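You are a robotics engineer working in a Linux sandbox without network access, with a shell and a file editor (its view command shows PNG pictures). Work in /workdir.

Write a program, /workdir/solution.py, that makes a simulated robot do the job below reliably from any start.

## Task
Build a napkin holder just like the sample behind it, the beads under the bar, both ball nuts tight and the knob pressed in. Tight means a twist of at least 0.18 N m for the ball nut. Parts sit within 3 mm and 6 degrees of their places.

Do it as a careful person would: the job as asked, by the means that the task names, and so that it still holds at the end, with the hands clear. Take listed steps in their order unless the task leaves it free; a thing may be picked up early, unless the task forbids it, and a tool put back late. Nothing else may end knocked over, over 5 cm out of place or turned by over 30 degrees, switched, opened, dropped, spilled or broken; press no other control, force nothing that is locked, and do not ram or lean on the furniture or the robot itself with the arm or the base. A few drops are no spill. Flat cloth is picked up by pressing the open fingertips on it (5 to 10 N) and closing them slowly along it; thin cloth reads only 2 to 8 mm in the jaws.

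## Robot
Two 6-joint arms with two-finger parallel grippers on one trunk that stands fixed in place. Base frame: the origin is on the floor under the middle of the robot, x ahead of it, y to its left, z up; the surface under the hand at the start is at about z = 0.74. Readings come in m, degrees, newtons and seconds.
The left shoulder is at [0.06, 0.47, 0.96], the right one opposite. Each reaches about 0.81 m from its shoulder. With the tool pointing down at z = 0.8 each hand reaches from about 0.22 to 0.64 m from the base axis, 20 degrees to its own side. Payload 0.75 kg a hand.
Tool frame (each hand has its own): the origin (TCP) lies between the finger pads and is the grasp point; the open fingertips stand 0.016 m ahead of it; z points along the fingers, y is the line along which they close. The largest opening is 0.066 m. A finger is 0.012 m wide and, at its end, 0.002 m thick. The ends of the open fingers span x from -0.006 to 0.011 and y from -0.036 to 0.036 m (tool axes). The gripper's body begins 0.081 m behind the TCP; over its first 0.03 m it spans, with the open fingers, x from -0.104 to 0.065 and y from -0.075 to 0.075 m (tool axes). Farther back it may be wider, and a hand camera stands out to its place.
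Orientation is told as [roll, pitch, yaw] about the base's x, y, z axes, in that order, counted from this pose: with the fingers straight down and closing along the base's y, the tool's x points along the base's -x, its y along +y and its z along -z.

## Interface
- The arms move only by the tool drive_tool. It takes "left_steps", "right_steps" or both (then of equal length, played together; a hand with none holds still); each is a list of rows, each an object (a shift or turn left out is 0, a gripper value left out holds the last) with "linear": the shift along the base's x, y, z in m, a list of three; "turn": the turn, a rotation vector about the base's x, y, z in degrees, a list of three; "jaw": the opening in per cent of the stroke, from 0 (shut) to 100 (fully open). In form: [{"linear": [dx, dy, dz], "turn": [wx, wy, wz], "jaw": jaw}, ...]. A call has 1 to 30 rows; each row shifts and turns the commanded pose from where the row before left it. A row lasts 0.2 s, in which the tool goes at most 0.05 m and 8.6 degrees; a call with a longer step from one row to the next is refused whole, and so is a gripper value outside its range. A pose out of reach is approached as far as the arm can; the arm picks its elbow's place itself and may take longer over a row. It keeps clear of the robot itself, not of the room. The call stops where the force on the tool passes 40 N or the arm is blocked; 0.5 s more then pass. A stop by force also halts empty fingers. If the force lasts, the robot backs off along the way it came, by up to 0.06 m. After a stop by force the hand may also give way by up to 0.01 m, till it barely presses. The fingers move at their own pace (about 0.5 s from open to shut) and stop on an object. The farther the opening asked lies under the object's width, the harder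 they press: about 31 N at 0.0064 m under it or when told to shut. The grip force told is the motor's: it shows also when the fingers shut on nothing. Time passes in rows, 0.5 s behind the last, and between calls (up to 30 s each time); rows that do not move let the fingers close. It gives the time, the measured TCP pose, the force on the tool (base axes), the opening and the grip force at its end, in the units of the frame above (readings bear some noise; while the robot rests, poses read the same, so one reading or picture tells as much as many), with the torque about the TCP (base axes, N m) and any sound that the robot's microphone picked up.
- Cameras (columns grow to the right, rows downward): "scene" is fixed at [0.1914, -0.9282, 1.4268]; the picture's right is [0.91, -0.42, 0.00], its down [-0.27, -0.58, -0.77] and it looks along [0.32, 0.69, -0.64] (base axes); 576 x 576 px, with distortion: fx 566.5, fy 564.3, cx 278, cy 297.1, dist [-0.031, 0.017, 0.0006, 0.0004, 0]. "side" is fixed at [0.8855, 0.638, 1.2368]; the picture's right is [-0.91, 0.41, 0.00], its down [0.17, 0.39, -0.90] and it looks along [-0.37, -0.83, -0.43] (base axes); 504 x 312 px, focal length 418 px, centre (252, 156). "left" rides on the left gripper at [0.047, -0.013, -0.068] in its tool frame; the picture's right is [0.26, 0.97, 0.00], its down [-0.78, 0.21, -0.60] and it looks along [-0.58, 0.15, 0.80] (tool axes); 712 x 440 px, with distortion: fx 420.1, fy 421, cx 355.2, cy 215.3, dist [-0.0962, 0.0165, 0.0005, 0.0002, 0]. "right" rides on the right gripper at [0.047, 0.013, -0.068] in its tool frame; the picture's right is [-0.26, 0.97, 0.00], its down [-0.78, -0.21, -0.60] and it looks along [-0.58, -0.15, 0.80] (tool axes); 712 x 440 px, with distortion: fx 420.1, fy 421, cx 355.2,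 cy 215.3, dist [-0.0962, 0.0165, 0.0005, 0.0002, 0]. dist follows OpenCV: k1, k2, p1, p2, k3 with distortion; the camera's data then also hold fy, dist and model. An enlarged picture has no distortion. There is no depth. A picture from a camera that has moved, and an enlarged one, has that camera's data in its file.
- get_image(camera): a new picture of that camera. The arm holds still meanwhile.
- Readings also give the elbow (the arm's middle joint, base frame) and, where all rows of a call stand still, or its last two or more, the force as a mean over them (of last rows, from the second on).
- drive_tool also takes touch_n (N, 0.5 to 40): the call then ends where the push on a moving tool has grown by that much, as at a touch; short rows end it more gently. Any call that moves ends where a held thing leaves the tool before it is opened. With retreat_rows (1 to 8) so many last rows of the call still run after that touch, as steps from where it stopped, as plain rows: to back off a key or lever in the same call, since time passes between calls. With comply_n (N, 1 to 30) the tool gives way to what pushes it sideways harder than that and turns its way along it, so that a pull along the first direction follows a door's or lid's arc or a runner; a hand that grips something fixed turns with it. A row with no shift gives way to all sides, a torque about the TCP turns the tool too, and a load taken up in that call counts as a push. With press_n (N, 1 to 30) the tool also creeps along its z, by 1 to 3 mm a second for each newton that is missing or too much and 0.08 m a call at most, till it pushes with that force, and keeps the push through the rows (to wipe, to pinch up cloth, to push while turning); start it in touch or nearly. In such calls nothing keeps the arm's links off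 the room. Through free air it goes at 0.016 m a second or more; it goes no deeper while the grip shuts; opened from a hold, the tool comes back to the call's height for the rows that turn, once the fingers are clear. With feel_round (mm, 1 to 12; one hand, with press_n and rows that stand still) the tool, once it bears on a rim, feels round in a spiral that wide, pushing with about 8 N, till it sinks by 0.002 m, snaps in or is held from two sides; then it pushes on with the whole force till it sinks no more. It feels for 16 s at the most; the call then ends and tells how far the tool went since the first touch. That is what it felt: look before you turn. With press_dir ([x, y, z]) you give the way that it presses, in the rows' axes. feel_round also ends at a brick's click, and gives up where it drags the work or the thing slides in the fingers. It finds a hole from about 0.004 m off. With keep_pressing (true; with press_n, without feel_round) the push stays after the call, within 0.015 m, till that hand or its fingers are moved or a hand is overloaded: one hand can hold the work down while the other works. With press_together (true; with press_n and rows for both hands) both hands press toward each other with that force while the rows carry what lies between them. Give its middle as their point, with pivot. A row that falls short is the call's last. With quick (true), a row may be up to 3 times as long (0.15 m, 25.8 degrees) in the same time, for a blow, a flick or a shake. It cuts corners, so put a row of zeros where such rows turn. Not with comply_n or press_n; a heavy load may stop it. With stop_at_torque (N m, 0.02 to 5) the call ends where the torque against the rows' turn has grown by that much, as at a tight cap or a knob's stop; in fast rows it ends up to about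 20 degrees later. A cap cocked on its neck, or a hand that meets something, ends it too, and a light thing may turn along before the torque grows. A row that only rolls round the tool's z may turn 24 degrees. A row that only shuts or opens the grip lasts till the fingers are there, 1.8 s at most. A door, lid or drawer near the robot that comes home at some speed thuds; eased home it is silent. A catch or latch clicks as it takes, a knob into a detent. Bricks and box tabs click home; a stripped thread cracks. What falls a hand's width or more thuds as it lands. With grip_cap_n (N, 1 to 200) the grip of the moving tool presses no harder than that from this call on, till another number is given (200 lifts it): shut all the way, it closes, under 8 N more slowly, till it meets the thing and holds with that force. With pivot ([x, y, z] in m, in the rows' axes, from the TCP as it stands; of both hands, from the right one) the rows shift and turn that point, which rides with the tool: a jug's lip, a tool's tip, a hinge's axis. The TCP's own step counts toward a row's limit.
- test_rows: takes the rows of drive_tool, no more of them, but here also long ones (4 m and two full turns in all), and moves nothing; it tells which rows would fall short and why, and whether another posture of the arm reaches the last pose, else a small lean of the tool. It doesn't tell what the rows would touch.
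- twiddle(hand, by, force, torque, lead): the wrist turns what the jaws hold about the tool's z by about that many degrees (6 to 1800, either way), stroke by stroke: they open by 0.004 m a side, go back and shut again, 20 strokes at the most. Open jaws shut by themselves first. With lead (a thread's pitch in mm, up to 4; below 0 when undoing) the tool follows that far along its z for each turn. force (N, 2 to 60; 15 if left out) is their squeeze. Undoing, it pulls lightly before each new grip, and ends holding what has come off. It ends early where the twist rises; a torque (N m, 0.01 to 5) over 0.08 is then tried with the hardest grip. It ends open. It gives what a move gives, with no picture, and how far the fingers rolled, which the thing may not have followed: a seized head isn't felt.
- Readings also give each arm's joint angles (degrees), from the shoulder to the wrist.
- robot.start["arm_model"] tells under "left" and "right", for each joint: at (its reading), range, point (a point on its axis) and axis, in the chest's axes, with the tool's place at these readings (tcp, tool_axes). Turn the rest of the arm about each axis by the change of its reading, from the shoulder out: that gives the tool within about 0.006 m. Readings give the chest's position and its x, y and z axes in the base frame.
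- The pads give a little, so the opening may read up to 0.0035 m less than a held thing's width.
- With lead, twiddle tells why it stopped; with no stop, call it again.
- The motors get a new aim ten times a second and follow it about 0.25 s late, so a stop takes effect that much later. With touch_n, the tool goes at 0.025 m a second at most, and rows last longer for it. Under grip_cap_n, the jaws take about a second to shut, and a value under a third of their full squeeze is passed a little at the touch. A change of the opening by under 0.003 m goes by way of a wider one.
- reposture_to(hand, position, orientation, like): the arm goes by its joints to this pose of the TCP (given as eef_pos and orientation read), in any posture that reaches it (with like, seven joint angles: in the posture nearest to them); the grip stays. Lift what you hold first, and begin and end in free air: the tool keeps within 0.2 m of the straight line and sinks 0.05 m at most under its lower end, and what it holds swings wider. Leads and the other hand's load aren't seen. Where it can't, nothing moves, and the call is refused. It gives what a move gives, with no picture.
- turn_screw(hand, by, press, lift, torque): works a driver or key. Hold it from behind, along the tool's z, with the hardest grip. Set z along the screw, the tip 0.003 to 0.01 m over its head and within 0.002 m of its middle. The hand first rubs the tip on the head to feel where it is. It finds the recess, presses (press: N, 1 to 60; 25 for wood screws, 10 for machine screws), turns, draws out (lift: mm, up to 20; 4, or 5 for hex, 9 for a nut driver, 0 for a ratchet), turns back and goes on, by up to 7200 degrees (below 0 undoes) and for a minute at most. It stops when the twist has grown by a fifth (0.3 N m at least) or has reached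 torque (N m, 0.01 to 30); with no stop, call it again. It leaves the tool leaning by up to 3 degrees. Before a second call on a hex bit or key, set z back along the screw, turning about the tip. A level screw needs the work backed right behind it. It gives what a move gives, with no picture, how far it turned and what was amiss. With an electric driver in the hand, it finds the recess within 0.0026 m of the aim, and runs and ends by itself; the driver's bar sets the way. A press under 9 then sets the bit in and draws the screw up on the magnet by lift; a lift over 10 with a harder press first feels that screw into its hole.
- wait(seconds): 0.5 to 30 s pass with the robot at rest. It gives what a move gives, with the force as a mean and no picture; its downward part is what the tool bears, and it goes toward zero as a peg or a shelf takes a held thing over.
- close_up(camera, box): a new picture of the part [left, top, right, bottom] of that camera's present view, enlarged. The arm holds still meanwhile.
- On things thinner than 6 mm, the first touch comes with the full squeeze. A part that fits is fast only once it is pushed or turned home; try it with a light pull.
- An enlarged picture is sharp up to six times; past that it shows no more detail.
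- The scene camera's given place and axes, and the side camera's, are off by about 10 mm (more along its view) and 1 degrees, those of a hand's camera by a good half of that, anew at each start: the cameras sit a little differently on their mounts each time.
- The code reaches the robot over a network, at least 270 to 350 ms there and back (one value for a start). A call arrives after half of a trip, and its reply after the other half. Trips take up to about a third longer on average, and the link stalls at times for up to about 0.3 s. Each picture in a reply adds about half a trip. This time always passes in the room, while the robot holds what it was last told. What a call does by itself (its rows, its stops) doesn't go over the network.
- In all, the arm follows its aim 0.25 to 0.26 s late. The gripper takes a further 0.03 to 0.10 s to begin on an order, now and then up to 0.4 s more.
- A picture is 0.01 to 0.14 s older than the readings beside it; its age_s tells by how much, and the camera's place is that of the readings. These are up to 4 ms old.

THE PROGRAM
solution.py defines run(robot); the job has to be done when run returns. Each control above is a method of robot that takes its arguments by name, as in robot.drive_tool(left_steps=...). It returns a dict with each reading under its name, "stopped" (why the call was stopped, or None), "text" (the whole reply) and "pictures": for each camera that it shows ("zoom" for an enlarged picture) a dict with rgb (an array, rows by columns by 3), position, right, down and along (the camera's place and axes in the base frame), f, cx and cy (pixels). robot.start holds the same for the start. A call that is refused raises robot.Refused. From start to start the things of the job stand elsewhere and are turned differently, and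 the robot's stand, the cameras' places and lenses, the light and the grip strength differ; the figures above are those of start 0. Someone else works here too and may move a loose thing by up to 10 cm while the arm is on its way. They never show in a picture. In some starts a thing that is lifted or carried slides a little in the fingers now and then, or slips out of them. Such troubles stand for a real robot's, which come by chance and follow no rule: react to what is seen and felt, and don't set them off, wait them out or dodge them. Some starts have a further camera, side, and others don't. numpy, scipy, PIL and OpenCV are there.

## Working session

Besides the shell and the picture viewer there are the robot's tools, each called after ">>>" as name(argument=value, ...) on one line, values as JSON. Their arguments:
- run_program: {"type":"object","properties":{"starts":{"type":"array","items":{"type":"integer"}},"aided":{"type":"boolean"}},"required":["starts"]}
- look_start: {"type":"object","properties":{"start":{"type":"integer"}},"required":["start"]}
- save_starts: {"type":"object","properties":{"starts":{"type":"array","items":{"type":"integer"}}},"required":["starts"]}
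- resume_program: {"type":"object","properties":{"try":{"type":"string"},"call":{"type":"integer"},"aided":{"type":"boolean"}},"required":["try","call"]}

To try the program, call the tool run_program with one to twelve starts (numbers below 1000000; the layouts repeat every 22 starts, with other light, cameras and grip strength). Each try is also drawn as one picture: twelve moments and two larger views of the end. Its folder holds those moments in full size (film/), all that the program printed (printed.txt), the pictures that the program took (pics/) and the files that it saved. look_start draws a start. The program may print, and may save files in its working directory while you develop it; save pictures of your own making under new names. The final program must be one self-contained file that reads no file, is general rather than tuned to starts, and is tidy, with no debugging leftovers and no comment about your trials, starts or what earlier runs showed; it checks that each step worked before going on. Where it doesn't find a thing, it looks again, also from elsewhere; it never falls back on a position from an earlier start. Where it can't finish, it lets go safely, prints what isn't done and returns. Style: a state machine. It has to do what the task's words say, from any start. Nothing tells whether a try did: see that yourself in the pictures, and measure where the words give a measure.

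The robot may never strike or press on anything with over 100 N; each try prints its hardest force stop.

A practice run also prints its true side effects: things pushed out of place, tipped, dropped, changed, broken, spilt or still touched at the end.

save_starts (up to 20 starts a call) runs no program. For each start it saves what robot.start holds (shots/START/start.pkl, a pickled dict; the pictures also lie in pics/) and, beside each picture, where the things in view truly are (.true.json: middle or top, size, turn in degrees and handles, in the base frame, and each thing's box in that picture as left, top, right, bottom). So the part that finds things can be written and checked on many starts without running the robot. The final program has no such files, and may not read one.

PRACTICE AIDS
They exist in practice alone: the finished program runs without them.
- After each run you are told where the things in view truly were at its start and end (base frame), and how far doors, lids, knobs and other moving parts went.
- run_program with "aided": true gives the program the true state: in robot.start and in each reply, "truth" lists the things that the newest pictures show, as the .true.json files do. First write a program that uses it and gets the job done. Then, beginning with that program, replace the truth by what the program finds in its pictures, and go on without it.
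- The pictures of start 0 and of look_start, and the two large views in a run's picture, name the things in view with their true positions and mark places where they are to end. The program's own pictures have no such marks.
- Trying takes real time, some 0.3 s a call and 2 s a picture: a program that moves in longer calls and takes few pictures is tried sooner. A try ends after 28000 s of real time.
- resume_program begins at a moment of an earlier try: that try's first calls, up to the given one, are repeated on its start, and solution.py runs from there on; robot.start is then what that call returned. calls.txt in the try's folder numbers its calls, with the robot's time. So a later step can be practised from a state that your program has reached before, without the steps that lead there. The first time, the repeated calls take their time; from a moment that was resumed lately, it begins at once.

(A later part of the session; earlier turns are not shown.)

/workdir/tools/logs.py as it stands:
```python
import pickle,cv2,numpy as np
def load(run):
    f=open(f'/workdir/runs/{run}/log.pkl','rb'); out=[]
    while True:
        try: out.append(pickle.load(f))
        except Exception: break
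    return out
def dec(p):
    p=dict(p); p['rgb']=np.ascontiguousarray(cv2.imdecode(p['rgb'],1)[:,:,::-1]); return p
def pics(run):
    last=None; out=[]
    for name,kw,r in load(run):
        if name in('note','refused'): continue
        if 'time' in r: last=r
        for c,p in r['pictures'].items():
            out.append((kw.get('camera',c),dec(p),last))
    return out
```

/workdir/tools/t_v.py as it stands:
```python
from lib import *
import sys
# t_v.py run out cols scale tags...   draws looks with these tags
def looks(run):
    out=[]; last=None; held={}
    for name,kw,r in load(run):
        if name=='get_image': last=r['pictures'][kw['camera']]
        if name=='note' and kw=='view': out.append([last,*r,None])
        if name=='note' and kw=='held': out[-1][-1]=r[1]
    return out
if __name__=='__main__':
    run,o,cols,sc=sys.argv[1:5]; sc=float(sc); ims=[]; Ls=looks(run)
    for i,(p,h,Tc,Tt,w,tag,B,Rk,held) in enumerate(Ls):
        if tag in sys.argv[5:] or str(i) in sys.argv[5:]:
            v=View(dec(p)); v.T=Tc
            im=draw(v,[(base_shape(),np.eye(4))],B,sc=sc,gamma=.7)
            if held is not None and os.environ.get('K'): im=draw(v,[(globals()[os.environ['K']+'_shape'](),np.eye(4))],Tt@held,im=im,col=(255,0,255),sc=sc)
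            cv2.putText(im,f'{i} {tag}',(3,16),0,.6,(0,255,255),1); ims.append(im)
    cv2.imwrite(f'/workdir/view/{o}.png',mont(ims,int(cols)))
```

```bash
cd /workdir; cat src/c_shapes.py src/d_calibration.py
```

```text
# ---------------------------------------------------------------- the kit, in mm

TABLE_Z = 0.740
TRAY_Z = TABLE_Z + 16 * MM
BASE_Z = TABLE_Z + 18 * MM
ROD_X, ROD_TOP = 80 * MM, 93 * MM
HOLES_Y = vec(-60, -31, 31, 60) * MM
SLOT_Y = -70 * MM
RACK = [(x * MM, y * MM) for x in (-30, 40) for y in (-84, -28, 28, 84)]


def mm(*values):
    return np.array(values, float) * MM


def slot_holder(shape, y):
    shape.box(mm(-40, -7.4, 0) + vec(0, y, 0), mm(40, 7.4, 11.8) + vec(0, y, 0), bottom=False)
    for k in (-1, 1):
        for a, b, inward in ((mm(-35.5, 3.5 * k, 11.8), mm(35.5, 3.5 * k, 11.8), vec(0, -k, 0)),
                             (mm(35.5 * k, -3.5, 11.8), mm(35.5 * k, 3.5, 11.8), vec(-k, 0, 0))):
            shape.line(a + vec(0, y, 0), b + vec(0, y, 0), UP, UP, darker=inward)
    return shape


def base_shape():
    shape = Shape().box(mm(-98, -78, -18), mm(98, 78, 0), bottom=False, step=0.004)
    for x in (-ROD_X, ROD_X):
        for y in HOLES_Y:
            shape.circle(vec(x, y, 0), 4 * MM, hole=True)
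        shape.round(mm((2.75, 2), (2.75, 91.5), (1.8, 92.5)), (x, 0, 0), 0.002).post(2.9 * MM, 0, ROD_TOP, (x, 0, 0))
        shape.circle(vec(x, 0, 92.4 * MM), 1.8 * MM, n=10)
    return slot_holder(shape, SLOT_Y)


def tray_shape():
    return Shape().box(mm(-150, -120, -16), mm(150, 120, 0), bottom=False, step=0.004)


def spindle_shape():
    half = [(6.5, 14), (6.2, 16), (5.1, 19.8), (6.2, 23.5), (6.5, 25.5), (6.5, 30)]
    tenon = [(4, 30), (4, 39), (2.5, 40.5)]
    shape = Shape().round(mm(*[(r, -z) for r, z in half[::-1]], *half))
    shape.round(mm(*tenon)).round(mm(*[(r, -z) for r, z in tenon[::-1]]))
    for k in (-1, 1):
        shape.circle(mm(0, 0, 30 * k), 6.5 * MM, k).circle(mm(0, 0, 40.5 * k), 2.5 * MM, k, n=10)
        shape.post(6.5 * MM, 24.5 * MM * k, 30 * MM * k)
    return shape.post(6.5 * MM, -15 * MM, 15 * MM).post(5.3 * MM, -25 * MM, 25 * MM).post(4 * MM, -40 * MM, 40 * MM)


def ring_shape(radius, half_height, chamfer):
    band, face = half_height - chamfer, radius - chamfer
    shape = Shape().round(mm((face, -half_height), (radius, -band), (radius, band), (face, half_height)), step=0.0007)
    for k in (-1, 1):
        shape.circle(mm(0, 0, half_height * k), 3.5 * MM, k, hole=True)
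        shape.rim(half_height * k * MM, face * MM, UP * k, vec(1, 0, k)).rim(band * k * MM, radius * MM, vec(1, 0, k), vec(1, 0, 0))
        shape.post(face * MM, half_height * k * MM, band * k * MM, top_radius=radius * MM)
    return shape.post(radius * MM, -band * MM, band * MM)


def strip_shape(half_length, half_width, holes):
    shape = Shape().box(mm(-half_length, -half_width, -6), mm(half_length, half_width, 6))
    for x, radius in holes:
        for k in (-1, 1):
            shape.circle(mm(x, 0, 6 * k), radius * MM, k, hole=True)
    return shape


def rail_shape():
    return strip_shape(75, 11, [(0, 3.6), (-31, 4.2), (31, 4.2), (-60, 4.2), (60, 4.2)])


def bar_shape():
    return strip_shape(94, 12, [(0, 3.6), (-80, 3.8), (80, 3.8)])


def plate_shape():
    return Shape().box(mm(-35, -3, -14), mm(35, 3, 14))


def nut_shape():
    shape = Shape().ball(mm(0, 0, 0), 12.5 * MM, -10.3 * MM).round(mm((7, -12.5), (7, -10.4)), step=0.0005)
    shape.circle(mm(0, 0, -12.5), 7 * MM, -1, n=28).circle(mm(0, 0, -12.5), 3.2 * MM, -1, hole=True)
    for k in (-1, 1):
        shape.post(12.5 * MM, 0, 7 * MM * k, top_radius=10.4 * MM).post(10.4 * MM, 7 * MM * k, 12 * MM * k, top_radius=4.5 * MM)
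    return shape


def knob_shape():
    shape = Shape().round(mm((3, -8), (4, -7), (4, 0)))
    shape.round(mm((8, 0), (8, 3), (5, 6), (5, 10), (11, 13), (11, 20.5), (10.3, 22.2), (8.5, 23)))
    outward = vec(1, 0, 0)
    shape.rim(0, 8 * MM, -UP, outward).rim(13 * MM, 11 * MM, vec(1, 0, -2), outward)
    shape.rim(22.6 * MM, 9.8 * MM, vec(1, 0, 2), vec(2, 0, 1))
    return shape.post(11 * MM, 13 * MM, 22.5 * MM).post(8 * MM, 0, 3 * MM).post(4.5 * MM, -8 * MM, 13 * MM)


def finger_edges(width):
    """The outline of the two fingers that their own camera sees, in the tool's axes."""
    shape = Shape()
    for k in (-1, 1):
        def at(x, y, z):
            return vec(x * MM, k * (width / 2 + y * MM), z * MM)
        inward, front = vec(0, -k, 0), vec(1, 0, 0)
        near, far = at(8.1, 0.07, 16), at(-1.9, 0.07, 16)
        shape.line(near, far, inward, inward, 0.0005, -UP).line(far, at(-15.8, 3.9, -24), inward, inward, 0.0007, front)
        shape.line(at(8.1, 1.6, 16), at(16.25, 18.9, -24), front, front, 0.0007, inward)
        shape.line(near, at(16.06, 3.9, -24), inward, inward, 0.001)
    return shape


def finger_solid(width, k):
    corners = mm((8.1, 0, 16), (-1.9, 0, 16), (8.1, 1.6, 16), (-1.9, 1.6, 16),
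                 (21.5, 6.3, -50), (-24.8, 6.3, -50), (21.5, 30.2, -50), (-24.8, 30.2, -50))
    return (corners + vec(0, width / 2, 0)) * vec(1, k, 1)


# ---------------------------------------------------------------- calibration


class Belief:
    """A joint Gaussian belief about named groups of numbers, fed with seen poses."""

    def __init__(self):
        self.mean, self.covariance, self.slots = np.zeros(0), np.zeros((0, 0)), {}

    def __getitem__(self, name):
        return self.mean[self.slots[name]]

    def reset(self, name, mean, sigma):
        if name not in self.slots:
            self.slots[name] = np.arange(len(mean)) + len(self.mean)
            self.mean = np.pad(self.mean, (0, len(mean)))
            self.covariance = np.pad(self.covariance, (0, len(mean)))
        slot = self.slots[name]
        self.mean[slot] = mean
        self.covariance[slot] = self.covariance[:, slot] = 0
        self.loosen(name, sigma)

    def loosen(self, name, sigma):
        self.covariance[self.slots[name], self.slots[name]] += np.square(sigma)

    def linearise(self, function, names, at=None):
        """A pose as a function of the named groups: its value, and how it is nudged by each number of the belief."""
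        values = (self.mean if at is None else at).copy()
        T = function(*(values[self.slots[name]] for name in names))
        J = np.zeros((6, len(values)))
        for i in np.concatenate([self.slots[name] for name in names]):
            values[i] += 1e-5
            other = function(*(values[self.slots[name]] for name in names))
            values[i] -= 1e-5
            turn = other[:3, :3] @ T[:3, :3].T
            J[:, i] = np.r_[other[:3, 3] - T[:3, 3], turn[2, 1], turn[0, 2], turn[1, 0]] / 1e-5
        return T, J

    def predict(self, function, names):
        T, J = self.linearise(function, names)
        return T, J @ self.covariance @ J.T

    def update(self, function, names, seen, noise, gate=math.inf, at=None):
        """Take in a seen value of the pose, unless it is too unlikely; tells how unlikely it was."""
        around = self.mean if at is None else at
        for _ in range(2 if at is None else 1):
            T, J = self.linearise(function, names, around)
            miss = difference(seen, T) - J @ (self.mean - around)
            S = np.linalg.inv(J @ self.covariance @ J.T + noise)
            gain = self.covariance @ J.T @ S
            around = self.mean + gain @ miss
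        surprise = float(miss @ S @ miss)
        if surprise < gate:
            self.mean = around
            keep = np.eye(len(around)) - gain @ J
            self.covariance = keep @ self.covariance @ keep.T + gain @ noise @ gain.T
        return surprise


def level_pose(place, z):
    return pose((place[0], place[1], z), rot_z(place[2]))


def camera_pose(picture):
    u, _, vt = np.linalg.svd(np.c_[picture["right"], picture["down"], picture["along"]])
    return pose(picture["position"], u @ vt)


def tool_reading(reply, hand):
    turn = Rotation.from_euler("xyz", reply[hand + "_orientation"], degrees=True).as_matrix()
    return pose(reply[hand + "_eef_pos"], turn @ TOOL_DOWN)
```

```bash
cd /workdir; cat src/e_arm.py src/dev_log.py
```

```text
# ---------------------------------------------------------------- arms

DEAD_BAND = vec(0.27, 0.65, 0.6, 0.1, 0.2, 0.3) * DEG       # how far a joint's command must lead before it follows
RUN_UP = vec(0.9, 1.9, 2.0, 0.5, 0.9, 1.6) * DEG           # a swing of the command that surely crosses that band
GIVE = vec(0, 0.13, 0.2, 0.7, 0.6, 0) * DEG                # how far a joint sags for each N m
EASY_LOW = vec(-100, -60, 25, -115, 15, -167) * DEG
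EASY_HIGH = vec(100, 63, 160, 115, 118, 167) * DEG
STROKE = 0.066


class Arm:
    """One arm with its gripper and camera. Poses are true ones; joint angles are as the motors read them."""

    def __init__(self, robot, belief, hand):
        self.robot, self.belief, self.hand = robot, belief, hand
        start = robot.start
        self.kinematics = Kinematics(start["arm_model"][hand], start["chest position"])
        self.shoulder = self.kinematics.shoulder
        self.told_mount = inv(tool_reading(start, hand)) @ camera_pose(start["pictures"][hand])
        self.names = [hand + " offsets", hand + " stand", hand + " mount"]
        belief.reset(self.names[0], np.zeros(6), vec(1.2, 0.7, 0.7, 2.5, 2.5, 2.5) * DEG)
        belief.reset(self.names[1], np.zeros(6), np.r_[0.008, 0.005, 0.003, vec(0.4, 0.4, 0.01) * DEG])
        belief.reset(self.names[2], np.zeros(6), np.r_[0.005, 0.005, 0.007, vec(0.5, 0.5, 0.5) * DEG])
        self.held = None
        self.read(start)
        self.aim = self.q - self.sag(self.q)
        self.planned = self.q

    # what the readings mean

    def read(self, reply):
        told = self.kinematics.from_reading(reply[self.hand + "_joint angles"])
        self.q = self.agreed(told, tool_reading(reply, self.hand), 0.4)
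        self.width = reply[self.hand + "_gripper_width"]
        self.squeeze = reply[self.hand + "_finger_force"]
        self.force = np.array(reply[self.hand + "_force"], float)
        self.moment = np.array(reply[self.hand + "_moment"], float)

    def agreed(self, q, told_pose, share):
        """Joint angles between q and those of a told pose of the tool."""
        J = self.kinematics.jacobian(q) * vec(1, 1, 1, 0.25, 0.25, 0.25)[:, None]
        miss = difference(told_pose, self.kinematics.forward(q)) * vec(1, 1, 1, 0.25, 0.25, 0.25)
        return q + share * np.linalg.solve(J.T @ J + 1e-4 * np.eye(6), J.T @ miss)

    def sag(self, q):
        T, points, axes = self.kinematics.chain(q)
        torque = np.zeros(6)
        for centre, mass, last in (((points[1] + points[2]) / 2, 0.8, 2), ((points[2] + points[3]) / 2, 0.9, 3),
                                   (0.6 * points[3] + 0.4 * T[:3, 3], 0.9, 6)):
            arm = centre - points[:last]
            torque[:last] += 9.8 * mass * (arm[:, 0] * axes[:last, 1] - arm[:, 1] * axes[:last, 0])
        return GIVE * torque

    def stand(self, error):
        R = rot(error[3:])
        return pose(self.shoulder + error[:3] - R @ self.shoulder, R)

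    def tool_at(self, q):
        return self.stand(self.belief[self.names[1]]) @ self.kinematics.forward(q + self.belief[self.names[0]])

    def camera_function(self, q):
        return lambda offsets, stand, mount: (self.stand(stand) @ self.kinematics.forward(q + offsets)
                                              @ nudged(self.told_mount, mount))

    @property
    def T(self):
        return self.tool_at(self.q)

    @property
    def mount(self):
        return nudged(self.told_mount, self.belief[self.names[2]])

    def solve(self, T):
        """The joint readings that put the tool at T, a pose or a stack of them."""
        return self.kinematics.inverse(inv(self.stand(self.belief[self.names[1]])) @ T) - self.belief[self.names[0]]

    def joints_for(self, T, slack=0.0):
        """The joint readings for a pose, or None if it is out of easy reach."""
        q = self.solve(T)
        return q if (q > EASY_LOW - slack).all() and (q < EASY_HIGH + slack).all() else None

    def strain(self, T):
        """How awkward each pose of a stack is; infinite out of easy reach."""
        q = self.solve(T)
        room = np.nan_to_num(np.minimum(q - EASY_LOW, EASY_HIGH - q), nan=-1.0)
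        cost = (np.maximum(1 - room / (18 * DEG), 0) ** 2).sum(-1) + np.nan_to_num(0.2 * q[..., 3] ** 2 + 0.03 * q[..., 5] ** 2)
        return np.where((room > 0).all(-1), cost, np.inf)

    # motion

    def send(self, steps, jaw=None, rest=0, **options):
        """Nudge the commanded pose by these steps, a row or more for each."""
        rows, command = [], self.kinematics.forward(self.aim)
        for step in steps:
            pieces = math.ceil(max(norm(step[:3]) / 0.049, norm(step[3:]) / (8.5 * DEG), 1e-6))
            rows += [{"linear": (step[:3] / pieces).tolist(), "turn": (step[3:] / pieces / DEG).tolist()} for _ in range(pieces)]
            command = nudged(command, step)
        rows += [{} for _ in range(rest if rows else max(rest, 1))]
        if jaw is not None:
            rows[0]["jaw"] = float(np.clip(jaw / STROKE * 100, 0, 100))
        for first in range(0, len(rows), 30):
            reply = self.robot.drive_tool(**{self.hand + "_steps": rows[first:first + 30]}, **options)
            self.read(reply)
            if reply["stopped"]:
                break
        self.aim = self.kinematics.inverse(command)
        if reply["stopped"] or "press_n" in options or np.isnan(self.aim).any():
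            self.lose_aim()
        return reply

    def lose_aim(self):
        """After the robot has changed its command by itself, tell it from how hard the tool is pushed."""
        self.planned = self.q
        self.aim = self.q - self.sag(self.q) - GIVE * 1.4 * (self.kinematics.jacobian(self.q)[:3].T @ self.force)

    def drive(self, path, jaw=None, rest=0, run_up=None, **options):
        """Follow a joint path through free air, the command leading by the joints' sag and friction.

        With run_up, each joint comes to its last angle from the side that those signs give."""
        q = self.planned
        lag = np.clip(self.aim - q + self.sag(q), -DEAD_BAND, DEAD_BAND)
        aims = [self.aim]
        for target in path:
            lag = np.clip(lag + 12 * np.where(np.abs(target - q) > 0.02 * DEG, target - q, 0), -DEAD_BAND, DEAD_BAND)
            q = target
            aims.append(q - self.sag(q) + lag)
        if run_up is not None:
            lag = run_up * DEAD_BAND
            aims[-1:] = [q - self.sag(q) + lag - run_up * RUN_UP * share for share in (1, 1, 0.6, 0.25, 0)]
        commands = [self.kinematics.forward(aim) for aim in aims]
        reply = self.send([difference(b, a) for a, b in zip(commands, commands[1:])], jaw, rest, **options)
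        if path and not reply["stopped"]:
            self.planned, self.aim = self.q, self.q - self.sag(self.q) + lag
        return reply

    def slide(self, shifts, jaw=None, rest=0, **options):
        """Shift the command without turning it, which the arm follows the most exactly."""
        true = self.kinematics.jacobian(self.q + self.belief[self.names[0]])
        told = self.kinematics.jacobian(self.q)
        rates = rot(self.belief[self.names[1]][3:]) @ (true @ np.linalg.inv(told))[:3, :3]
        steps = [np.r_[np.linalg.solve(rates, shift), 0, 0, 0] for shift in shifts]
        planned = self.kinematics.inverse(nudged(self.kinematics.forward(self.planned), sum(steps, np.zeros(6))))
        self.planned = self.planned if np.isnan(planned).any() else planned
        return self.send(steps, jaw, rest, **options)

    def straight(self, start, end, step=0.02):
        """The joint path of a straight move, or None where it leaves the arm's reach."""
        d = difference(end, start)
        n = math.ceil(max(norm(d[:3]) / step, norm(d[3:]) / (7 * DEG), 1e-6))
        path = [self.joints_for(nudged(start, d * (i + 1) / n), 4 * DEG) for i in range(n)]
        return None if any(q is None for q in path) else path

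    def swing(self, start, end, step=0.04):
        """The joint path of a move by the joints, eased at its end."""
        samples = [self.kinematics.forward(start + (end - start) * s) for s in np.linspace(0, 1, 7)]
        rates = np.array([difference(a, b) for a, b in zip(samples, samples[1:])]) * 6
        n = math.ceil(max(np.linalg.norm(rates[:, :3], axis=1).max() / step,
                          np.linalg.norm(rates[:, 3:], axis=1).max() / (7.6 * DEG), np.abs(end - start).max() / (12 * DEG), 1e-6))
        shares = np.r_[np.arange(1, n) / n, 1 - 0.3 / n, 1] if n > 1 else [1.0]
        return [start + (end - start) * s for s in shares]

    def sides(self, q, direction):
        """The way in which each joint turns as the tool goes on in that direction."""
        rates = np.linalg.solve(self.kinematics.jacobian(q), np.r_[direction, 0, 0, 0])
        return np.where(rates > -0.3, 1.0, -1.0)

    def settle(self, point, place, direction=-UP, within=0.0006, tries=3):
        """Bring that point of the tool so near the place, ready to go on in the direction; tells how near it got."""
        side = unit(np.cross(UP, place - self.shoulder))
        for attempt in range(tries + 1):
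            miss = place - apply(self.T, point)
            error = norm(miss - 0.75 * direction * (miss @ direction))
            if error < within or attempt == tries:
                return error
            share = 1.0 if error > 0.001 else 0.75
            self.slide([miss * share - 0.015 * direction - 0.007 * side, np.zeros(3), 0.007 * side + 0.003 * direction]
                       + [0.004 * direction] * 3, rest=1)
            self.planned = self.q


# ---------------------------------------------------------------- development recorder
import pickle as _pickle, time as _time, traceback as _traceback, os as _os


class Recorder:
    def __init__(self, robot):
        self._robot = robot
        self._file = open("log.pkl", "wb")
        self.Refused = robot.Refused
        self.start = robot.start
        self.count = 0
        self._dump("start", {}, robot.start)

    def _dump(self, name, kw, reply):
        r = dict(reply)
        r["pictures"] = {c: {**p, "rgb": cv2.imencode(".png", p["rgb"][:, :, ::-1], [cv2.IMWRITE_PNG_COMPRESSION, 1])[1]}
                         for c, p in reply.get("pictures", {}).items()}
        _pickle.dump((name, kw, r), self._file)
        self._file.flush()

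    def note(self, tag, data):
        _pickle.dump(("note", tag, data), self._file)

    def __getattr__(self, name):
        def call(**kw):
            try:
                reply = getattr(self._robot, name)(**kw)
            except self.Refused as e:
                _pickle.dump(("refused", (name, kw), str(e)), self._file)
                raise
            self.count += 1
            self._dump(name, kw, reply)
            return reply
        return call
```

```bash
cd /workdir; cat exp/common.py exp/s1.py tools/lib.py tools/truth.py tools/m.py
```

```text
U6=np.array([1e3,1e3,1e3,1/DEG,1/DEG,1/DEG])
np.set_printoptions(linewidth=170,suppress=True,precision=2)
SH=dict(base=base_shape(),tray=tray_shape(),spindle=spindle_shape(),bead=bead_shape(),collar=collar_shape(),rail=rail_shape(),bar=bar_shape(),plate=plate_shape(),nut=nut_shape(),knob=knob_shape())
I4=np.eye(4)
class X:
    def __init__(s,robot):
        s.robot=robot; s.B=Belief(); s.L=Arm(robot,s.B,'left'); s.R=Arm(robot,s.B,'right'); s.arms=(s.L,s.R)
        s.z={'base':BASE_Z,'rack':TRAY_Z}; s.mem={'base':[(SH['base'],I4)],'rack':[(SH['tray'],I4)]+[(SH['spindle'],pose((x,y,.030))) for x,y in RACK]}
        s.n=0; s.log=open('out.txt','w')
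    def p(s,*a): print(*a,file=s.log); s.log.flush()
    def init(s):
        tr=s.robot.start['truth']; s.truth=tr
        b=[t for t in tr if t['name']=='holder base'][0]
        s.B.reset('base',vec(*b['centre'][:2],b['yaw']*DEG),vec(.0005,.0005,.4*DEG))
        T=[t for t in tr if 'spindle' in t['name']]
        c=np.mean([t['centre'] for t in T],0); P=np.array([t['centre'] for t in T])[:,:2]-c[:2]
        u=np.linalg.svd(P)[2][1]; u=u*np.sign(u[0])
        s.B.reset('rack',vec(c[0]-u[0]*.005,c[1]-u[1]*.005,math.atan2(u[1],u[0])),vec(.001,.001,.5*DEG))
        for a in s.arms:
            v=View(s.robot.start['pictures'][a.hand]); v.T=a.mount
            f=locate(v,[(finger_edges(a.width),I4)],I4,spread(.007,.6,v.T[:3,3],I4)); M,R=f.measurement()
            s.B.update(lambda m:v.T@inv(nudged(a.told_mount,m)),a.names[2:],M,R+spread(.0004,.25))
    def place(s,n): return level_pose(s.B[n],s.z[n])
    def blind(s,v,a,held=True):
        m=np.zeros(v.blind.shape,np.uint8)
        for k in(-1,1):
            P=finger_solid(a.width,k); P=np.array([p+(q-p)*t for p in P for q in P for t in(0,.4,.6,.75)])
            Lc=apply(inv(a.mount),P); Lc=Lc[Lc[:,2]>.012]
            cv2.fillConvexPoly(m,cv2.convexHull(np.clip(v.pixels(Lc),-3000,3000).astype(np.int32)),1)
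        v.blind=cv2.dilate(m,np.ones((7,7),np.uint8))>0
    def look(s,a,marks=('base','rack'),tag=''):
        p=s.robot.get_image(camera=a.hand)['pictures'][a.hand]
        a.q=a.agreed(a.q,camera_pose(p)@inv(a.told_mount),.5)
        v=View(p); s.blind(v,a); cam=a.camera_function(a.q); out=[]
        for n in marks:
            v.T=cam(*[s.B[k] for k in a.names])
            fn=lambda j,st,m,L,V=v.T:V@inv(cam(j,st,m))@level_pose(L,s.z[n])
            T,C=s.B.predict(fn,a.names+[n]); floor=spread(.0002,.04,v.T[:3,3],T)
            others=[(sh,s.place(o)@M,.002) for o in s.mem if o!=n for sh,M in s.mem[o]]+([(a.held[0],a.T@a.held[1],.003)] if a.held else [])
            if len(contour(v,s.mem[n],T,others)[0])<60: continue
            f=locate(v,s.mem[n],T,C*2+floor*4,others,wide=np.trace(C[:3,:3])>.002**2); M,R=f.measurement()
            if f.support>.5: out.append((n,round(f.support,2),f.count,round(s.B.update(fn,a.names+[n],M,R+floor,60))))
            else: out.append((n,round(f.support,2),f.count,'rej'))
        v.T=cam(*[s.B[k] for k in a.names]); s.n+=1
        s.p('look',s.robot.count,tag,out); s.robot.note('view',(a.hand,v.T,a.T,a.width,tag,s.place('base'),s.place('rack')))
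        return v
    def travel(s,a,T,jaw=None,z=.95,ready=False):
        q=a.joints_for(T,4*DEG); assert q is not None,('unreachable',T[:3,3])
        path=[]; S=a.T; q0=a.q
        def raised(T):
            for zz in (z,z-.02,z-.04,z-.06):
                H=shifted(T,UP*max(0,zz-T[2,3]))
                if a.joints_for(H,4*DEG) is not None: return H
            return T
        if S[2,3]<z-.005: path+=a.straight(S,raised(S),.035); q0=path[-1]
        H=raised(T); path+=a.swing(q0,a.joints_for(H,4*DEG))
        if H[2,3]>T[2,3]+1e-4: path+=a.straight(H,T,.03)
        r=a.drive(path,jaw,rest=1,run_up=a.sides(q,-UP) if ready else None)
        s.p('travel',(difference(a.T,T)*U6),r['stopped'] or '','t=%.0f'%r['time']); return r
    def line(s,a,T,step=.02,jaw=None,rest=1,tag='line',**kw):
        r=a.drive(a.straight(a.tool_at(a.planned),T,step),jaw,rest,**kw)
        s.p(tag,(difference(a.T,T)*U6),'F',a.force,'w %.1f'%(a.width*1e3),r['stopped'] or '',s.sound(r)); return r
    def sound(s,r): return {k:v for k,v in r.items() if k not in ('text','pictures','truth','stopped','time') and not k.startswith(('left','right','chest'))} or ''
    def settle(s,a,T,point=(0,0,0),within=.0006):
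        n=s.robot.count; e=a.settle(point,apply(T,point),-UP,within); s.p('settle',s.robot.count-n,'calls',(difference(a.T@pose(point),T@pose(point))*U6))
    def view(s,a,target,yaw,tilt,lean,dist):
        Rc=tool_axes(yaw,tilt,lean)@a.mount[:3,:3]
        return pose(target-Rc@unit(vec(0,-0.15,1))*dist,Rc)@inv(a.mount)
    def hd(s,a,p): return math.atan2(p[1]-a.shoulder[1],p[0]-a.shoulder[0])
    def survey(s,a,targets):
        for tg,views in targets:
            for dy,tilt,lean in views:
                for extra in (0,10,20):
                    T=s.view(a,tg,s.hd(a,tg)+dy*DEG,(tilt+extra)*DEG,lean*DEG,.29)
                    if a.joints_for(T) is not None and T[2,3]>.9: s.travel(a,T,z=.9); s.look(a); break
    def park(s,a):
        k=np.sign(a.shoulder[1]); s.travel(a,pose((.33,k*.40,1.03),tool_axes(0)))
    def zoom(s,cam,p,half):
        v=View(s.robot.start['pictures'][cam]); u=v.project(p)[0]; h=half*v.f[0]/norm(p-v.T[:3,3]); w=h*v.width/v.height
        box=[max(0,u[0]-w),max(0,u[1]-h),min(v.width,u[0]+w),min(v.height,u[1]+h)]
        try: s.robot.close_up(camera=cam,box=[int(b) for b in box])
        except s.robot.Refused as e: s.p(e)
    def grip(s,a,jaw=0,**kw):
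        r=a.drive([],jaw,rest=2,**kw); s.p('grip w %.1f f %.1f'%(a.width*1e3,a.squeeze),'F',a.force,r['stopped'] or '',s.sound(r)); return r
    def inhand(s,a,v,sig=(.002,.0006,.003),turn=(1,3,1)):
        sh,M=a.held; W=v.T; v.T=a.mount
        f=locate(v,[(sh,I4)],M,spread(sig,turn),wide=False); v.T=W
        s.p('inhand',round(f.support,2),f.count,difference(f.T,M)*U6); a.held=(sh,f.T); s.robot.note('held',(a.hand,f.T)); return f
    def find(s,a,v,kind,T,sig=.002,turn=(.3,.3,3),wide=True):
        f=locate(v,[(SH[kind],I4)],T,spread((sig,sig,.0007),turn),wide=wide); s.p('find',kind,round(f.support,2),f.count,difference(f.T,T)*U6); s.robot.note('found',(kind,f.T)); return f.T
    def tr(s,name,near):
        t=min([t for t in s.truth if t['name']==name],key=lambda t:norm(vec(*t['centre'][:2])-near)); return pose(t['centre'],rot_z(t['yaw']*DEG))
    def down(s,a,d,step=.004,**kw):
        n=math.ceil(abs(d)/step); return a.slide([-UP*d/n]*n,**kw)
    def pick(s,a,kind,P,dz,yaw,tilt,jaw,depth=.012,sig=.002,zoom=False,turn=(.3,.3,3),follow=False):
        def grasp(P): return pose(P[:3,3]+UP*dz,tool_axes(yaw+(wrap(yaw_of(P)-y0) if follow else 0),tilt))@pose((-getattr(s,'gx',.0025),0,-depth))
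        y0=yaw_of(P)
        s.travel(a,shifted(grasp(P),UP*.035),jaw=jaw); v=s.look(a,tag='prepick'); P=s.find(a,v,kind,P,sig,turn)
        if zoom: s.hzoom(a,v,P[:3,3])
        G=grasp(P); H=shifted(G,UP*.02); a.drive([a.joints_for(H)],rest=1,run_up=a.sides(a.q,-UP)); s.settle(a,H,within=.001)
        s.down(a,a.T[2,3]-G[2,3],.005); s.p('at',difference(a.T,G)*U6)
        s.grip(a); s.G=a.T; a.held=(SH[kind],inv(a.T)@P); s.look(a,marks=(),tag='gripped')
        s.line(a,shifted(a.T,UP*.015),.005,rest=0); s.line(a,shifted(a.T,UP*.05))
        v=s.look(a,tag='lifted'); s.inhand(a,v)
        if zoom:
            s.hzoom(a,v,(a.T@a.held[1])[:3,3])
            for cam in ('side','scene'): s.zoom(cam,(a.T@a.held[1])[:3,3],.04)
    def hzoom(s,a,v,p,k=3):
        u=v.project(p)[0]; w,h=v.width/k/2,v.height/k/2; u=np.clip(u,(w,h),(v.width-w,v.height-h))
        s.robot.close_up(camera=a.hand,box=[int(b) for b in (u[0]-w,u[1]-h,u[0]+w,u[1]+h)])
    def inhand(s,a,v,sig=(.001,.0005,.001),turn=(1,3,1)):
        sh,M=a.held; W=v.T; v.T=a.mount
        f=locate(v,[(sh,I4)],M,spread(sig,turn,vec(.0025,0,.014),M),wide=False); v.T=W
        s.p('inhand',round(f.support,2),f.count,difference(f.T,M)*U6); a.held=(sh,f.T); s.robot.note('held',(a.hand,f.T)); return f
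    def hover(s,a,local,tipz,mouth,yaw=None,tilt=0,gap=.005):
        """local: seated pose in the base's frame; tipz: lowest point of the part; mouth: height over the seat of first touch"""
        def goal(dz):
            P=shifted(s.place('base')@local,UP*dz); M=a.held[1]
            if yaw is None: return P@inv(M)
            Rt=tool_axes(yaw,tilt); Rt=turn_between(Rt@M[:3,2],UP)@Rt
            return pose(P[:3,3]-Rt@M[:3,3],Rt)
        s.travel(a,goal(mouth+gap+.008),z=.97); v=s.look(a,tag='preplace'); s.inhand(a,v)
        H=goal(mouth+gap); a.drive([a.joints_for(H,4*DEG)],rest=1,run_up=a.sides(a.q,-UP)); tip=apply(a.held[1],(0,0,tipz)); s.settle(a,H,tip); s.look(a,tag='above')
        seat=apply(goal(0),tip)
        def rep(tag,r): s.p(tag,(apply(a.T,tip)-seat)*1e3,'F',a.force,'w %.1f'%(a.width*1e3),r['stopped'] or '',[l for l in r['text'].split('\n') if not l.startswith(('left_','right_','chest','time','left joints','right joints'))],s.sound(r))
        return rep,lambda:(apply(a.T,tip)-seat)[2]
    def release(s,a,jaw,up=.06):
        s.grip(a,jaw); a.held=None; a.lose_aim(); s.line(a,shifted(a.T,UP*up)); s.look(a,tag='after')
    def press(s,a,top,yaw,tilt,forces):
        T=pose(top+UP*.008,tool_axes(yaw,tilt))@pose((-.0025,0,-.018)); s.travel(a,T,jaw=0,ready=True,z=.9); s.settle(a,T,within=.001); s.look(a,tag='prepress')
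        for f in forces:
            r=a.slide([],rest=5,press_n=f,press_dir=[0,0,-1]); s.p('press',f,(apply(a.T,(.0025,0,.018))-top)*1e3,a.force,r['stopped'] or '',[l for l in r['text'].split('\n') if not l.startswith(('left_','right_','chest','time','left joints','right joints'))],'t',r['time'])
        s.line(a,shifted(a.T,UP*.05)); s.look(a,tag='after')
def viewpoint(arm, target, distance, turn, slope):
    radial = math.atan2(*(target - arm.shoulder)[1::-1])
    options = [(dy, sl) for dy in np.arange(-150, 151, 15) for sl in (0, 10, 20, 30, 40, 50)]
    ray = arm.mount[:3, :3] @ unit(vec(0, -0.2, 1))
    poses = []
    for dy, sl in options:
        R = tool_axes(radial + dy * DEG, (sl - 24) * DEG)
        poses.append(pose(target - R @ (ray * distance + arm.mount[:3, 3]), R))
    poses = np.array(poses)
    cost = arm.strain(poses) + [((dy - turn) / 40) ** 2 + ((sl - slope) / 15) ** 2 for dy, sl in options] + np.where(poses[:, 2, 3] < 0.93, np.inf, 0)
    return poses[cost.argmin()], options[cost.argmin()], cost.min()
VIEWS=[((.46,.05),.38,0,25),((.46,.05),.32,70,20),((.46,.05),.32,-60,30),((.33,.30),.33,90,10),((.60,.30),.35,30,30),((.58,.56),.35,-45,25),((.36,.56),.33,-90,15)]
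def tiles(view):
    P=np.array([(x,y,.75) for x in np.arange(.23,.75,.02) for y in np.arange(-.70,.43,.02)]); U=view.project(P); U=U[view.shows(U)]
    boxes=[]; size=192; 
    C=np.array([(u,v) for u in range(0,view.width-size+1,8) for v in range(0,view.height-size+1,8)])
    inside=((U[None]>C[:,None]+np.where(C>0,12,0)[:,None])&(U[None]<C[:,None]+size-np.where(C<view.width-size,12,0)[:,None])).all(2)
    left=np.ones(len(U),bool); weight=1/inside.sum(0).clip(1)**2
    while left.any():
        best=(inside[:,left]@weight[left]).argmax(); left&=~inside[best]; boxes.append([*C[best].tolist(),*(C[best]+size).tolist()])
    return boxes
def run(robot):
    robot=Recorder(robot); B=Belief(); L=Arm(robot,B,'left'); R=Arm(robot,B,'right'); out=open('out.txt','w')
    def go(a,T,jaw=None): 
        r=a.drive(a.swing(a.planned,a.joints_for(T,4*DEG)),jaw,rest=1); print(a.hand,r['stopped'],r['time'],difference(a.T,T).round(3),file=out)
    def park(a):
        k=np.sign(a.shoulder[1]); go(a,pose((.26,k*.57,1.05),tool_axes(k*1.6)))
    park(L); park(R)
    v=View(robot.get_image(camera='scene')['pictures']['scene'])
    for b in tiles(v): robot.close_up(camera='scene',box=b)
    for a in (R,L):
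        k=np.sign(a.shoulder[1])
        for (x,y),d,turn,slope in VIEWS:
            T,o,c=viewpoint(a,vec(x,k*y,.75),d,-k*turn,slope); print(o,c,T[:3,3],file=out)
            go(a,T); robot.get_image(camera=a.hand)
        park(a)
import sys,time,os
sys.path.insert(0,'/workdir/tools')
from logs import *; from mont import mont
for _f in sorted(os.listdir('/workdir/src')):
    if _f[1]=='_' and _f.endswith('.py'): exec(compile(open('/workdir/src/'+_f).read(),_f,'exec'))
np.set_printoptions(linewidth=170,suppress=True,precision=3)
U6=np.array([1e3,1e3,1e3,1/DEG,1/DEG,1/DEG])
def draw(view,members,T,others=(),im=None,col=(0,255,0),sc=2,gamma=0.6):
    if im is None:
        im=cv2.resize(view.rgb[:,:,::-1],None,fx=sc,fy=sc,interpolation=cv2.INTER_CUBIC); im=np.ascontiguousarray((255*(im/255.)**gamma).astype(np.uint8))
    P,N,s,o=contour(view,members,T,others,3.0)
    if len(P):
        for p in view.project(apply(T,P)): cv2.circle(im,tuple(np.round(((p+.5)*sc-.5)*16).astype(int).tolist()),int(10*max(1,sc/2)),col,-1,cv2.LINE_AA,4)
    return im
def reading(r,h): return pose(r[h+'_eef_pos'],Rotation.from_euler('xyz',r[h+'_orientation'],degrees=True).as_matrix()@TOOL_DOWN)
from scipy.spatial import cKDTree
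def dense(view,members,T):
    eye=apply(inv(T),view.T[:3,3]); Ps=[];Ns=[]
    for sh,M in members:
        P,N,_=sh.outline(apply(inv(M),eye)); Ps.append(apply(M,P)); Ns.append(N@M[:3,:3].T)
    P=np.vstack(Ps); N=unit(((np.vstack(Ns)@T[:3,:3].T)@view.T[:3,:3])[:,:2])
    return view.project(apply(T,P)),N
def fit_params(make,G,keys,data,iters=4,reach=3,eps=5e-5,verbose=True):
    """data: list of [view,T,cov,others,extra]; make(G,extra)->members"""
    G=dict(G)
    for it in range(iters):
        A=np.eye(len(keys))/0.003**2; b=np.zeros(len(keys)); sup=[]
        cache={}
        for d in data:
            view,T,cov,others,ex=d
            key=repr(ex)
            if key not in cache: cache[key]=(make(G,ex),[make({**G,k:G[k]+eps},ex) for k in keys])
            mem,alts=cache[key]
            f=refine(view,mem,T,T,cov,others,(reach,3),3.0); d[1]=T=f.T; sup.append(f.support)
            P,N,S,_=contour(view,mem,T,others,3.0)
            if len(P)<6: continue
            px,J=pixel_rates(view,T,P,N); off,bel=edge_candidates(view,px,N,S,reach)
            like=bel*np.exp(-.5*(off/(reach*.5))**2); tot=like.sum(1); w=tot/(tot+.15); r=(like*off).sum(1)/(tot+1e-9)
            Jg=[]
            for m in alts:
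                q,n=dense(view,m,T)
                i=cKDTree(np.c_[q,n*6]).query(np.c_[px,N*6])[1]
                dd=((q[i]-px)*n[i]).sum(1); dd[np.abs(dd)>1.5]=0
                Jg.append(dd/eps)
            Jg=np.array(Jg).T
            Hpp=(J*w[:,None]).T@J+np.linalg.inv(cov); Hpg=(J*w[:,None]).T@Jg
            A+=(Jg*w[:,None]).T@Jg-Hpg.T@np.linalg.solve(Hpp,Hpg)
            b+=Jg.T@(w*r)-Hpg.T@np.linalg.solve(Hpp,J.T@(w*r))
        x=np.linalg.solve(A,b)
        for k,v in zip(keys,x): G[k]+=v
        if verbose and it in(0,iters-1): print('sup %.3f'%np.mean(sup),' '.join('%s=%.2f'%(k,G[k]*1e3) for k in keys))
    return G
def darkmask(v):
    return cv2.dilate((cv2.morphologyEx(((v.smooth.max(2)<45)&(np.ptp(v.smooth,axis=2)<9)).astype(np.uint8),cv2.MORPH_OPEN,np.ones((15,15)))),np.ones((7,7)))>0
def topview(v,z,x0,x1,y0,y1,res):
    xs=np.arange(x1,x0,-res); ys=np.arange(y1,y0,-res)
    X,Y=np.meshgrid(xs,ys,indexing='ij')
    px=v.project(np.c_[X.ravel(),Y.ravel(),np.full(X.size,z)]).reshape(*X.shape,2).astype(np.float32)
    return cv2.remap(v.rgb[:,:,::-1].copy(),px[...,0],px[...,1],cv2.INTER_CUBIC)
def rawview(f):
    import json
    j=json.load(open(f+'.json')); j['rgb']=cv2.imread(f+'.png')[:,:,::-1]; return View(j)
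import json,glob
def things(s):
    out={}
    for f in glob.glob(f'/workdir/shots/{s}/pics/*.true.json'):
        for t in json.load(open(f))['things']:
            out[(t['name'],tuple(t['centre']))]=t
    return list(out.values())
if __name__=='__main__':
    names=set()
    for s in range(24):
        T=things(s)
        names|={t['name'] for t in T}
        o=[]
        for n,a in [('holder base','B'),('name plate','P'),('teal weight bar','W'),('top rail','R'),('brass collar','C')]:
            for t in T:
                if t['name']==n: o.append(f"{a}({t['centre'][0]:.3f},{t['centre'][1]:.3f},{t['centre'][2]:.3f},{t['yaw']:.0f}"+(f",t{t['tilt']}" if t['tilt'] else '')+')')
        print(s,' '.join(o))
    print(names)
    for s in range(24):
        for t in things(s):
            if t['name'] not in ('holder base','name plate','teal weight bar','top rail','brass collar','teal bead','dark spindle','pale spindle'): print(s,t)
import sys,cv2,numpy as np,os
sys.path.insert(0,'/workdir/tools')
from mont import mont
# usage: m.py out cols scale files...
out,cols,sc=sys.argv[1],int(sys.argv[2]),float(sys.argv[3])
ims=[]
for f in sys.argv[4:]:
    im=cv2.imread(f)
    im=cv2.resize(im,None,fx=sc,fy=sc,interpolation=cv2.INTER_CUBIC if sc>1 else cv2.INTER_AREA)
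    cv2.putText(im,os.path.basename(f)[:-4],(3,14),0,0.5,(0,255,255),1)
    ims.append(im)
cv2.imwrite('/workdir/view/'+out+'.png',mont(ims,cols))
```

View /workdir/start0/pics/000_scene.png

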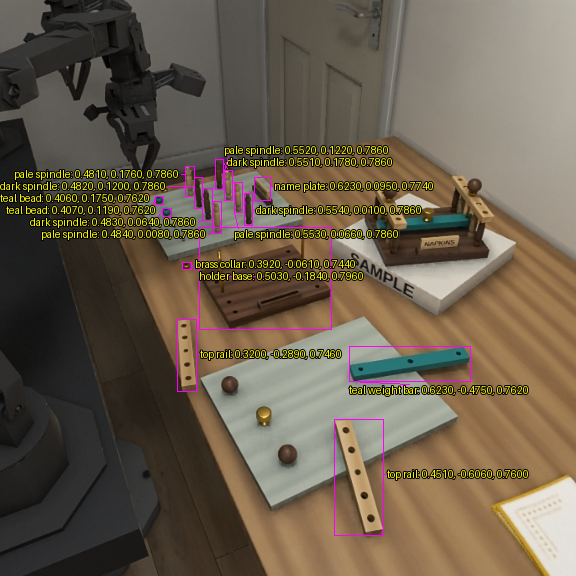

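```bash
cd /workdir; cat tools/logs.py tools/mont.py tools/t_mask.py; ls runs; ls runs/014_start3 runs/014_start3/pics | head -60; python3 tools/truth.py | head -30
```

```text
import pickle,cv2,numpy as np
def load(run):
    f=open(f'/workdir/runs/{run}/log.pkl','rb'); out=[]
    while True:
        try: out.append(pickle.load(f))
        except Exception: break
    return out
def dec(p):
    p=dict(p); p['rgb']=np.ascontiguousarray(cv2.imdecode(p['rgb'],1)[:,:,::-1]); return p
def pics(run):
    last=None; out=[]
    for name,kw,r in load(run):
        if name in('note','refused'): continue
        if 'time' in r: last=r
        for c,p in r['pictures'].items():
            out.append((kw.get('camera',c),dec(p),last))
    return out
import pickle,sys,numpy as np,cv2
def mont(ims,cols):
    h=max(i.shape[0] for i in ims);w=max(i.shape[1] for i in ims)
    rows=(len(ims)+cols-1)//cols
    o=np.zeros((rows*h,cols*w,3),np.uint8)
    for k,i in enumerate(ims):
        o[k//cols*h:k//cols*h+i.shape[0],k%cols*w:k%cols*w+i.shape[1]]=i
    return o
if __name__=='__main__':
    for g in range(4):
        ims=[]
        for s in range(g*6,g*6+6):
            p=pickle.load(open(f'shots/{s}/start.pkl','rb'))
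            im=p['pictures']['scene']['rgb'][:,:,::-1].copy()
            cv2.putText(im,str(s)+(' side' if 'side' in p['pictures'] else ''),(5,25),0,0.8,(0,255,255),2)
            ims.append(im)
        cv2.imwrite(f'view/scene{g}.png',mont(ims,3))
from lib import *
from t_v import looks
import sys
def solids(width):
    out=[]
    for k in(-1,1):
        out+=[(s+vec(0,width/2,0))*vec(1,k,1) for s in FS]
    return out
FS=[mm((8.1,0,16),(-1.9,0,16),(8.1,1.6,16),(-1.9,1.6,16),(17.5,4.4,-30),(-18,4.4,-30),(17.5,21.5,-30),(-18,21.5,-30)),
    mm((17.5,4.4,-30),(-18,4.4,-30),(17.5,24,-28),(-18,24,-28),(24,12,-34),(26,12,-60),(26,36,-60),(24,33,-34),(-24,5,-60),(-24,36,-60))]
ims=[]
items=[(dec(p),h,w) for run in('012_start50',) for (p,h,Tc,Tt,w,tag,B,Rk,held) in looks(run) if tag in('prepick','lifted','')]
items=[items[i] for i in(0,9,10,14,16,-2)]+[(p,c,r[c+'_gripper_width']) for c,p,r in pics('013_start5')[4:5]]
st=load('012_start50')[0][2]
for p,h,w in items:
    mount=inv(tool_reading(st,h))@camera_pose(st['pictures'][h]); v=View(p); v.T=mount
    im=(255*(v.rgb[:,:,::-1]/255.)**.5).astype(np.uint8).copy()
    for P in solids(w):
        P=np.array([a+(b-a)*t for a in P for b in P for t in(0,.25,.5)]); Lc=apply(inv(mount),P); Lc=Lc[Lc[:,2]>.008]
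        cv2.polylines(im,[cv2.convexHull(np.clip(v.pixels(Lc),-3000,3000).astype(np.int32))],1,(0,255,0))
    cv2.putText(im,'%s %.1f'%(h,w*1e3),(5,20),0,.6,(0,255,255),1); ims.append(cv2.resize(im,None,fx=.8,fy=.8))
cv2.imwrite('/workdir/view/p.png',mont(ims,3))
003_start0
004_start0
005_start0
005_start1
005_start6
005_start8
006_start6
007_start6
008_start6
009_start6
010_start6
011_start28
011_start50
011_start6
012_start13
012_start28
012_start50
012_start6
013_start0
013_start1
013_start10
013_start2
013_start3
013_start4
013_start5
013_start6
013_start7
013_start8
013_start9
014_start11
014_start12
014_start13
014_start14
014_start15
014_start16
014_start17
014_start18
014_start19
014_start20
014_start21
014_start3
runs/014_start3:
calls.txt
film
film.png
log.pkl
out.txt
pics
printed.txt
solution.py

runs/014_start3/pics:
000_left.json
000_left.png
000_right.json
000_right.png
000_scene.json
000_scene.png
000_side.json
000_side.png
004_scene.json
004_scene.png
005_zoom.json
005_zoom.png
006_zoom.json
006_zoom.png
007_zoom.json
007_zoom.png
008_zoom.json
008_zoom.png
009_zoom.json
009_zoom.png
010_zoom.json
010_zoom.png
011_zoom.json
011_zoom.png
012_zoom.json
012_zoom.png
013_zoom.json
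013_zoom.png
016_right.json
016_right.png
018_right.json
018_right.png
021_right.json
021_right.png
024_right.json
024_right.png
026_right.json
026_right.png
029_right.json
029_right.png
031_right.json
031_right.png
036_left.json
036_left.png
038_left.json
038_left.png
041_left.json
041_left.png
044_left.json
0 B(0.503,-0.184,0.796,0) P(0.623,0.095,0.774,-89) W(0.623,-0.475,0.762,-13) R(0.320,-0.289,0.746,76) R(0.451,-0.606,0.760,-104,t11) C(0.392,-0.061,0.744,93)
1 B(0.372,-0.150,0.796,-72) P(0.490,0.167,0.774,-94) W(0.515,-0.440,0.762,-94) R(0.600,-0.400,0.746,-89) R(0.379,-0.448,0.762,81) C(0.475,0.280,0.760,-176)
2 B(0.468,-0.145,0.796,71) P(0.590,0.126,0.774,-86) W(0.635,-0.401,0.762,29,t10) R(0.375,-0.605,0.746,-163) R(0.457,-0.404,0.762,-89) C(0.607,0.008,0.760,141)
3 B(0.495,-0.128,0.796,0) P(0.625,0.106,0.774,-91) W(0.584,-0.450,0.762,-98) R(0.431,-0.357,0.762,82) R(0.325,-0.382,0.746,82) C(0.552,-0.016,0.748,-180,t90)
4 B(0.402,-0.208,0.796,-70) P(0.555,0.105,0.774,-90) W(0.572,-0.477,0.762,-92) R(0.465,-0.423,0.762,120) R(0.349,-0.636,0.746,-31) C(0.255,0.191,0.748,43,t90)
5 B(0.500,-0.107,0.796,-74) P(0.587,0.169,0.774,-85) W(0.675,-0.380,0.746,89) R(0.512,-0.323,0.762,174) R(0.475,-0.530,0.746,5) C(0.363,-0.149,0.744,115)
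6 B(0.406,-0.067,0.796,84) P(0.521,0.235,0.774,-90) W(0.476,-0.313,0.762,-89) R(0.561,-0.342,0.755,-55,t10) R(0.349,-0.385,0.762,74) C(0.290,-0.006,0.744,-122)
7 B(0.390,-0.135,0.796,-156) P(0.561,0.130,0.774,-87) W(0.581,-0.421,0.762,-98) R(0.639,-0.497,0.746,80) R(0.413,-0.551,0.746,-11,t180) C(0.305,0.085,0.760,96)
8 B(0.554,0.019,0.796,-89) P(0.650,0.277,0.774,-86) W(0.637,-0.254,0.762,-78) R(0.711,-0.242,0.746,88) R(0.539,-0.275,0.762,7) C(0.699,0.371,0.744,21,t180)
9 B(0.545,-0.062,0.796,175) P(0.581,0.163,0.774,-92) W(0.618,-0.401,0.762,100) R(0.538,-0.513,0.762,109) R(0.541,-0.250,0.758,-87,t9) C(0.331,0.002,0.744,162)
10 B(0.401,-0.228,0.796,-163) P(0.536,0.041,0.774,-89) W(0.652,-0.523,0.759,29,t9) R(0.524,-0.527,0.762,-96) R(0.469,-0.479,0.762,70) C(0.265,0.118,0.744,-97)
11 B(0.541,-0.062,0.796,-173) P(0.585,0.208,0.774,-89) W(0.641,-0.410,0.761,160,t9) R(0.531,-0.335,0.762,81) R(0.370,-0.031,0.746,74) C(0.357,0.115,0.760,86)
12 B(0.459,-0.047,0.796,80) P(0.683,0.203,0.774,-92) W(0.709,-0.337,0.760,-9,t9) R(0.562,-0.468,0.761,91,t12) R(0.498,-0.395,0.762,79) C(0.599,0.358,0.744,-73)
13 B(0.556,-0.032,0.796,-174) P(0.617,0.201,0.774,-95) W(0.639,-0.322,0.762,-32,t10) R(0.473,-0.241,0.762,91) R(0.432,-0.462,0.762,-7) C(0.325,0.123,0.744,19)
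14 B(0.436,-0.099,0.796,-82) P(0.536,0.160,0.774,-94) W(0.561,-0.427,0.762,-94) R(0.414,-0.255,0.746,-178) R(0.449,-0.477,0.762,-77) C(0.262,0.011,0.744,126)
15 B(0.402,-0.067,0.796,-104) P(0.574,0.195,0.774,-90) W(0.525,-0.354,0.762,-92) R(0.464,-0.271,0.762,64) R(0.564,-0.368,0.762,-93) C(0.310,0.255,0.748,90,t90)
16 B(0.467,-0.163,0.796,-77) P(0.554,0.159,0.774,-88) W(0.526,-0.413,0.762,-88) R(0.593,-0.372,0.751,94,t90) R(0.319,-0.592,0.746,-144) C(0.398,0.004,0.744,174)
17 B(0.470,-0.078,0.796,8) P(0.554,0.164,0.774,-87) W(0.570,-0.409,0.762,101) R(0.332,-0.222,0.746,163) R(0.427,-0.376,0.762,168) C(0.278,0.055,0.744,-157,t180)
18 B(0.380,-0.099,0.796,5) P(0.497,0.165,0.774,-90) W(0.653,-0.444,0.757,-78,t13) R(0.541,-0.394,0.762,88) R(0.456,-0.428,0.762,63) C(0.547,0.258,0.744,145)
19 B(0.525,-0.186,0.796,61) P(0.594,0.099,0.774,-90) W(0.571,-0.452,0.762,-88) R(0.487,-0.531,0.762,-85) R(0.441,-0.456,0.762,-88) C(0.308,0.016,0.744,-74)
20 B(0.507,-0.210,0.796,-85) P(0.548,0.074,0.774,-91) W(0.636,-0.497,0.756,-134,t8) R(0.383,-0.293,0.746,87) R(0.367,-0.627,0.751,0,t36) C(0.624,0.082,0.744,154)
21 B(0.429,-0.132,0.796,9) P(0.524,0.122,0.774,-89) W(0.555,-0.436,0.760,146,t10) R(0.434,-0.430,0.762,-87) R(0.393,-0.579,0.758,87,t9) C(0.294,-0.196,0.744,146)
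22 B(0.503,-0.184,0.796,0) P(0.623,0.095,0.774,-89) W(0.623,-0.475,0.762,-13) R(0.320,-0.289,0.746,76) R(0.451,-0.606,0.760,-104,t11) C(0.392,-0.061,0.744,93)
23 B(0.372,-0.150,0.796,-72) P(0.490,0.167,0.774,-94) W(0.515,-0.440,0.762,-94) R(0.600,-0.400,0.746,-89) R(0.379,-0.448,0.762,81) C(0.475,0.280,0.760,-176)
{'teal weight bar', 'brass collar', 'holder base', 'dark spindle', 'teal bead', 'name plate', 'top rail', 'pale spindle'}
```

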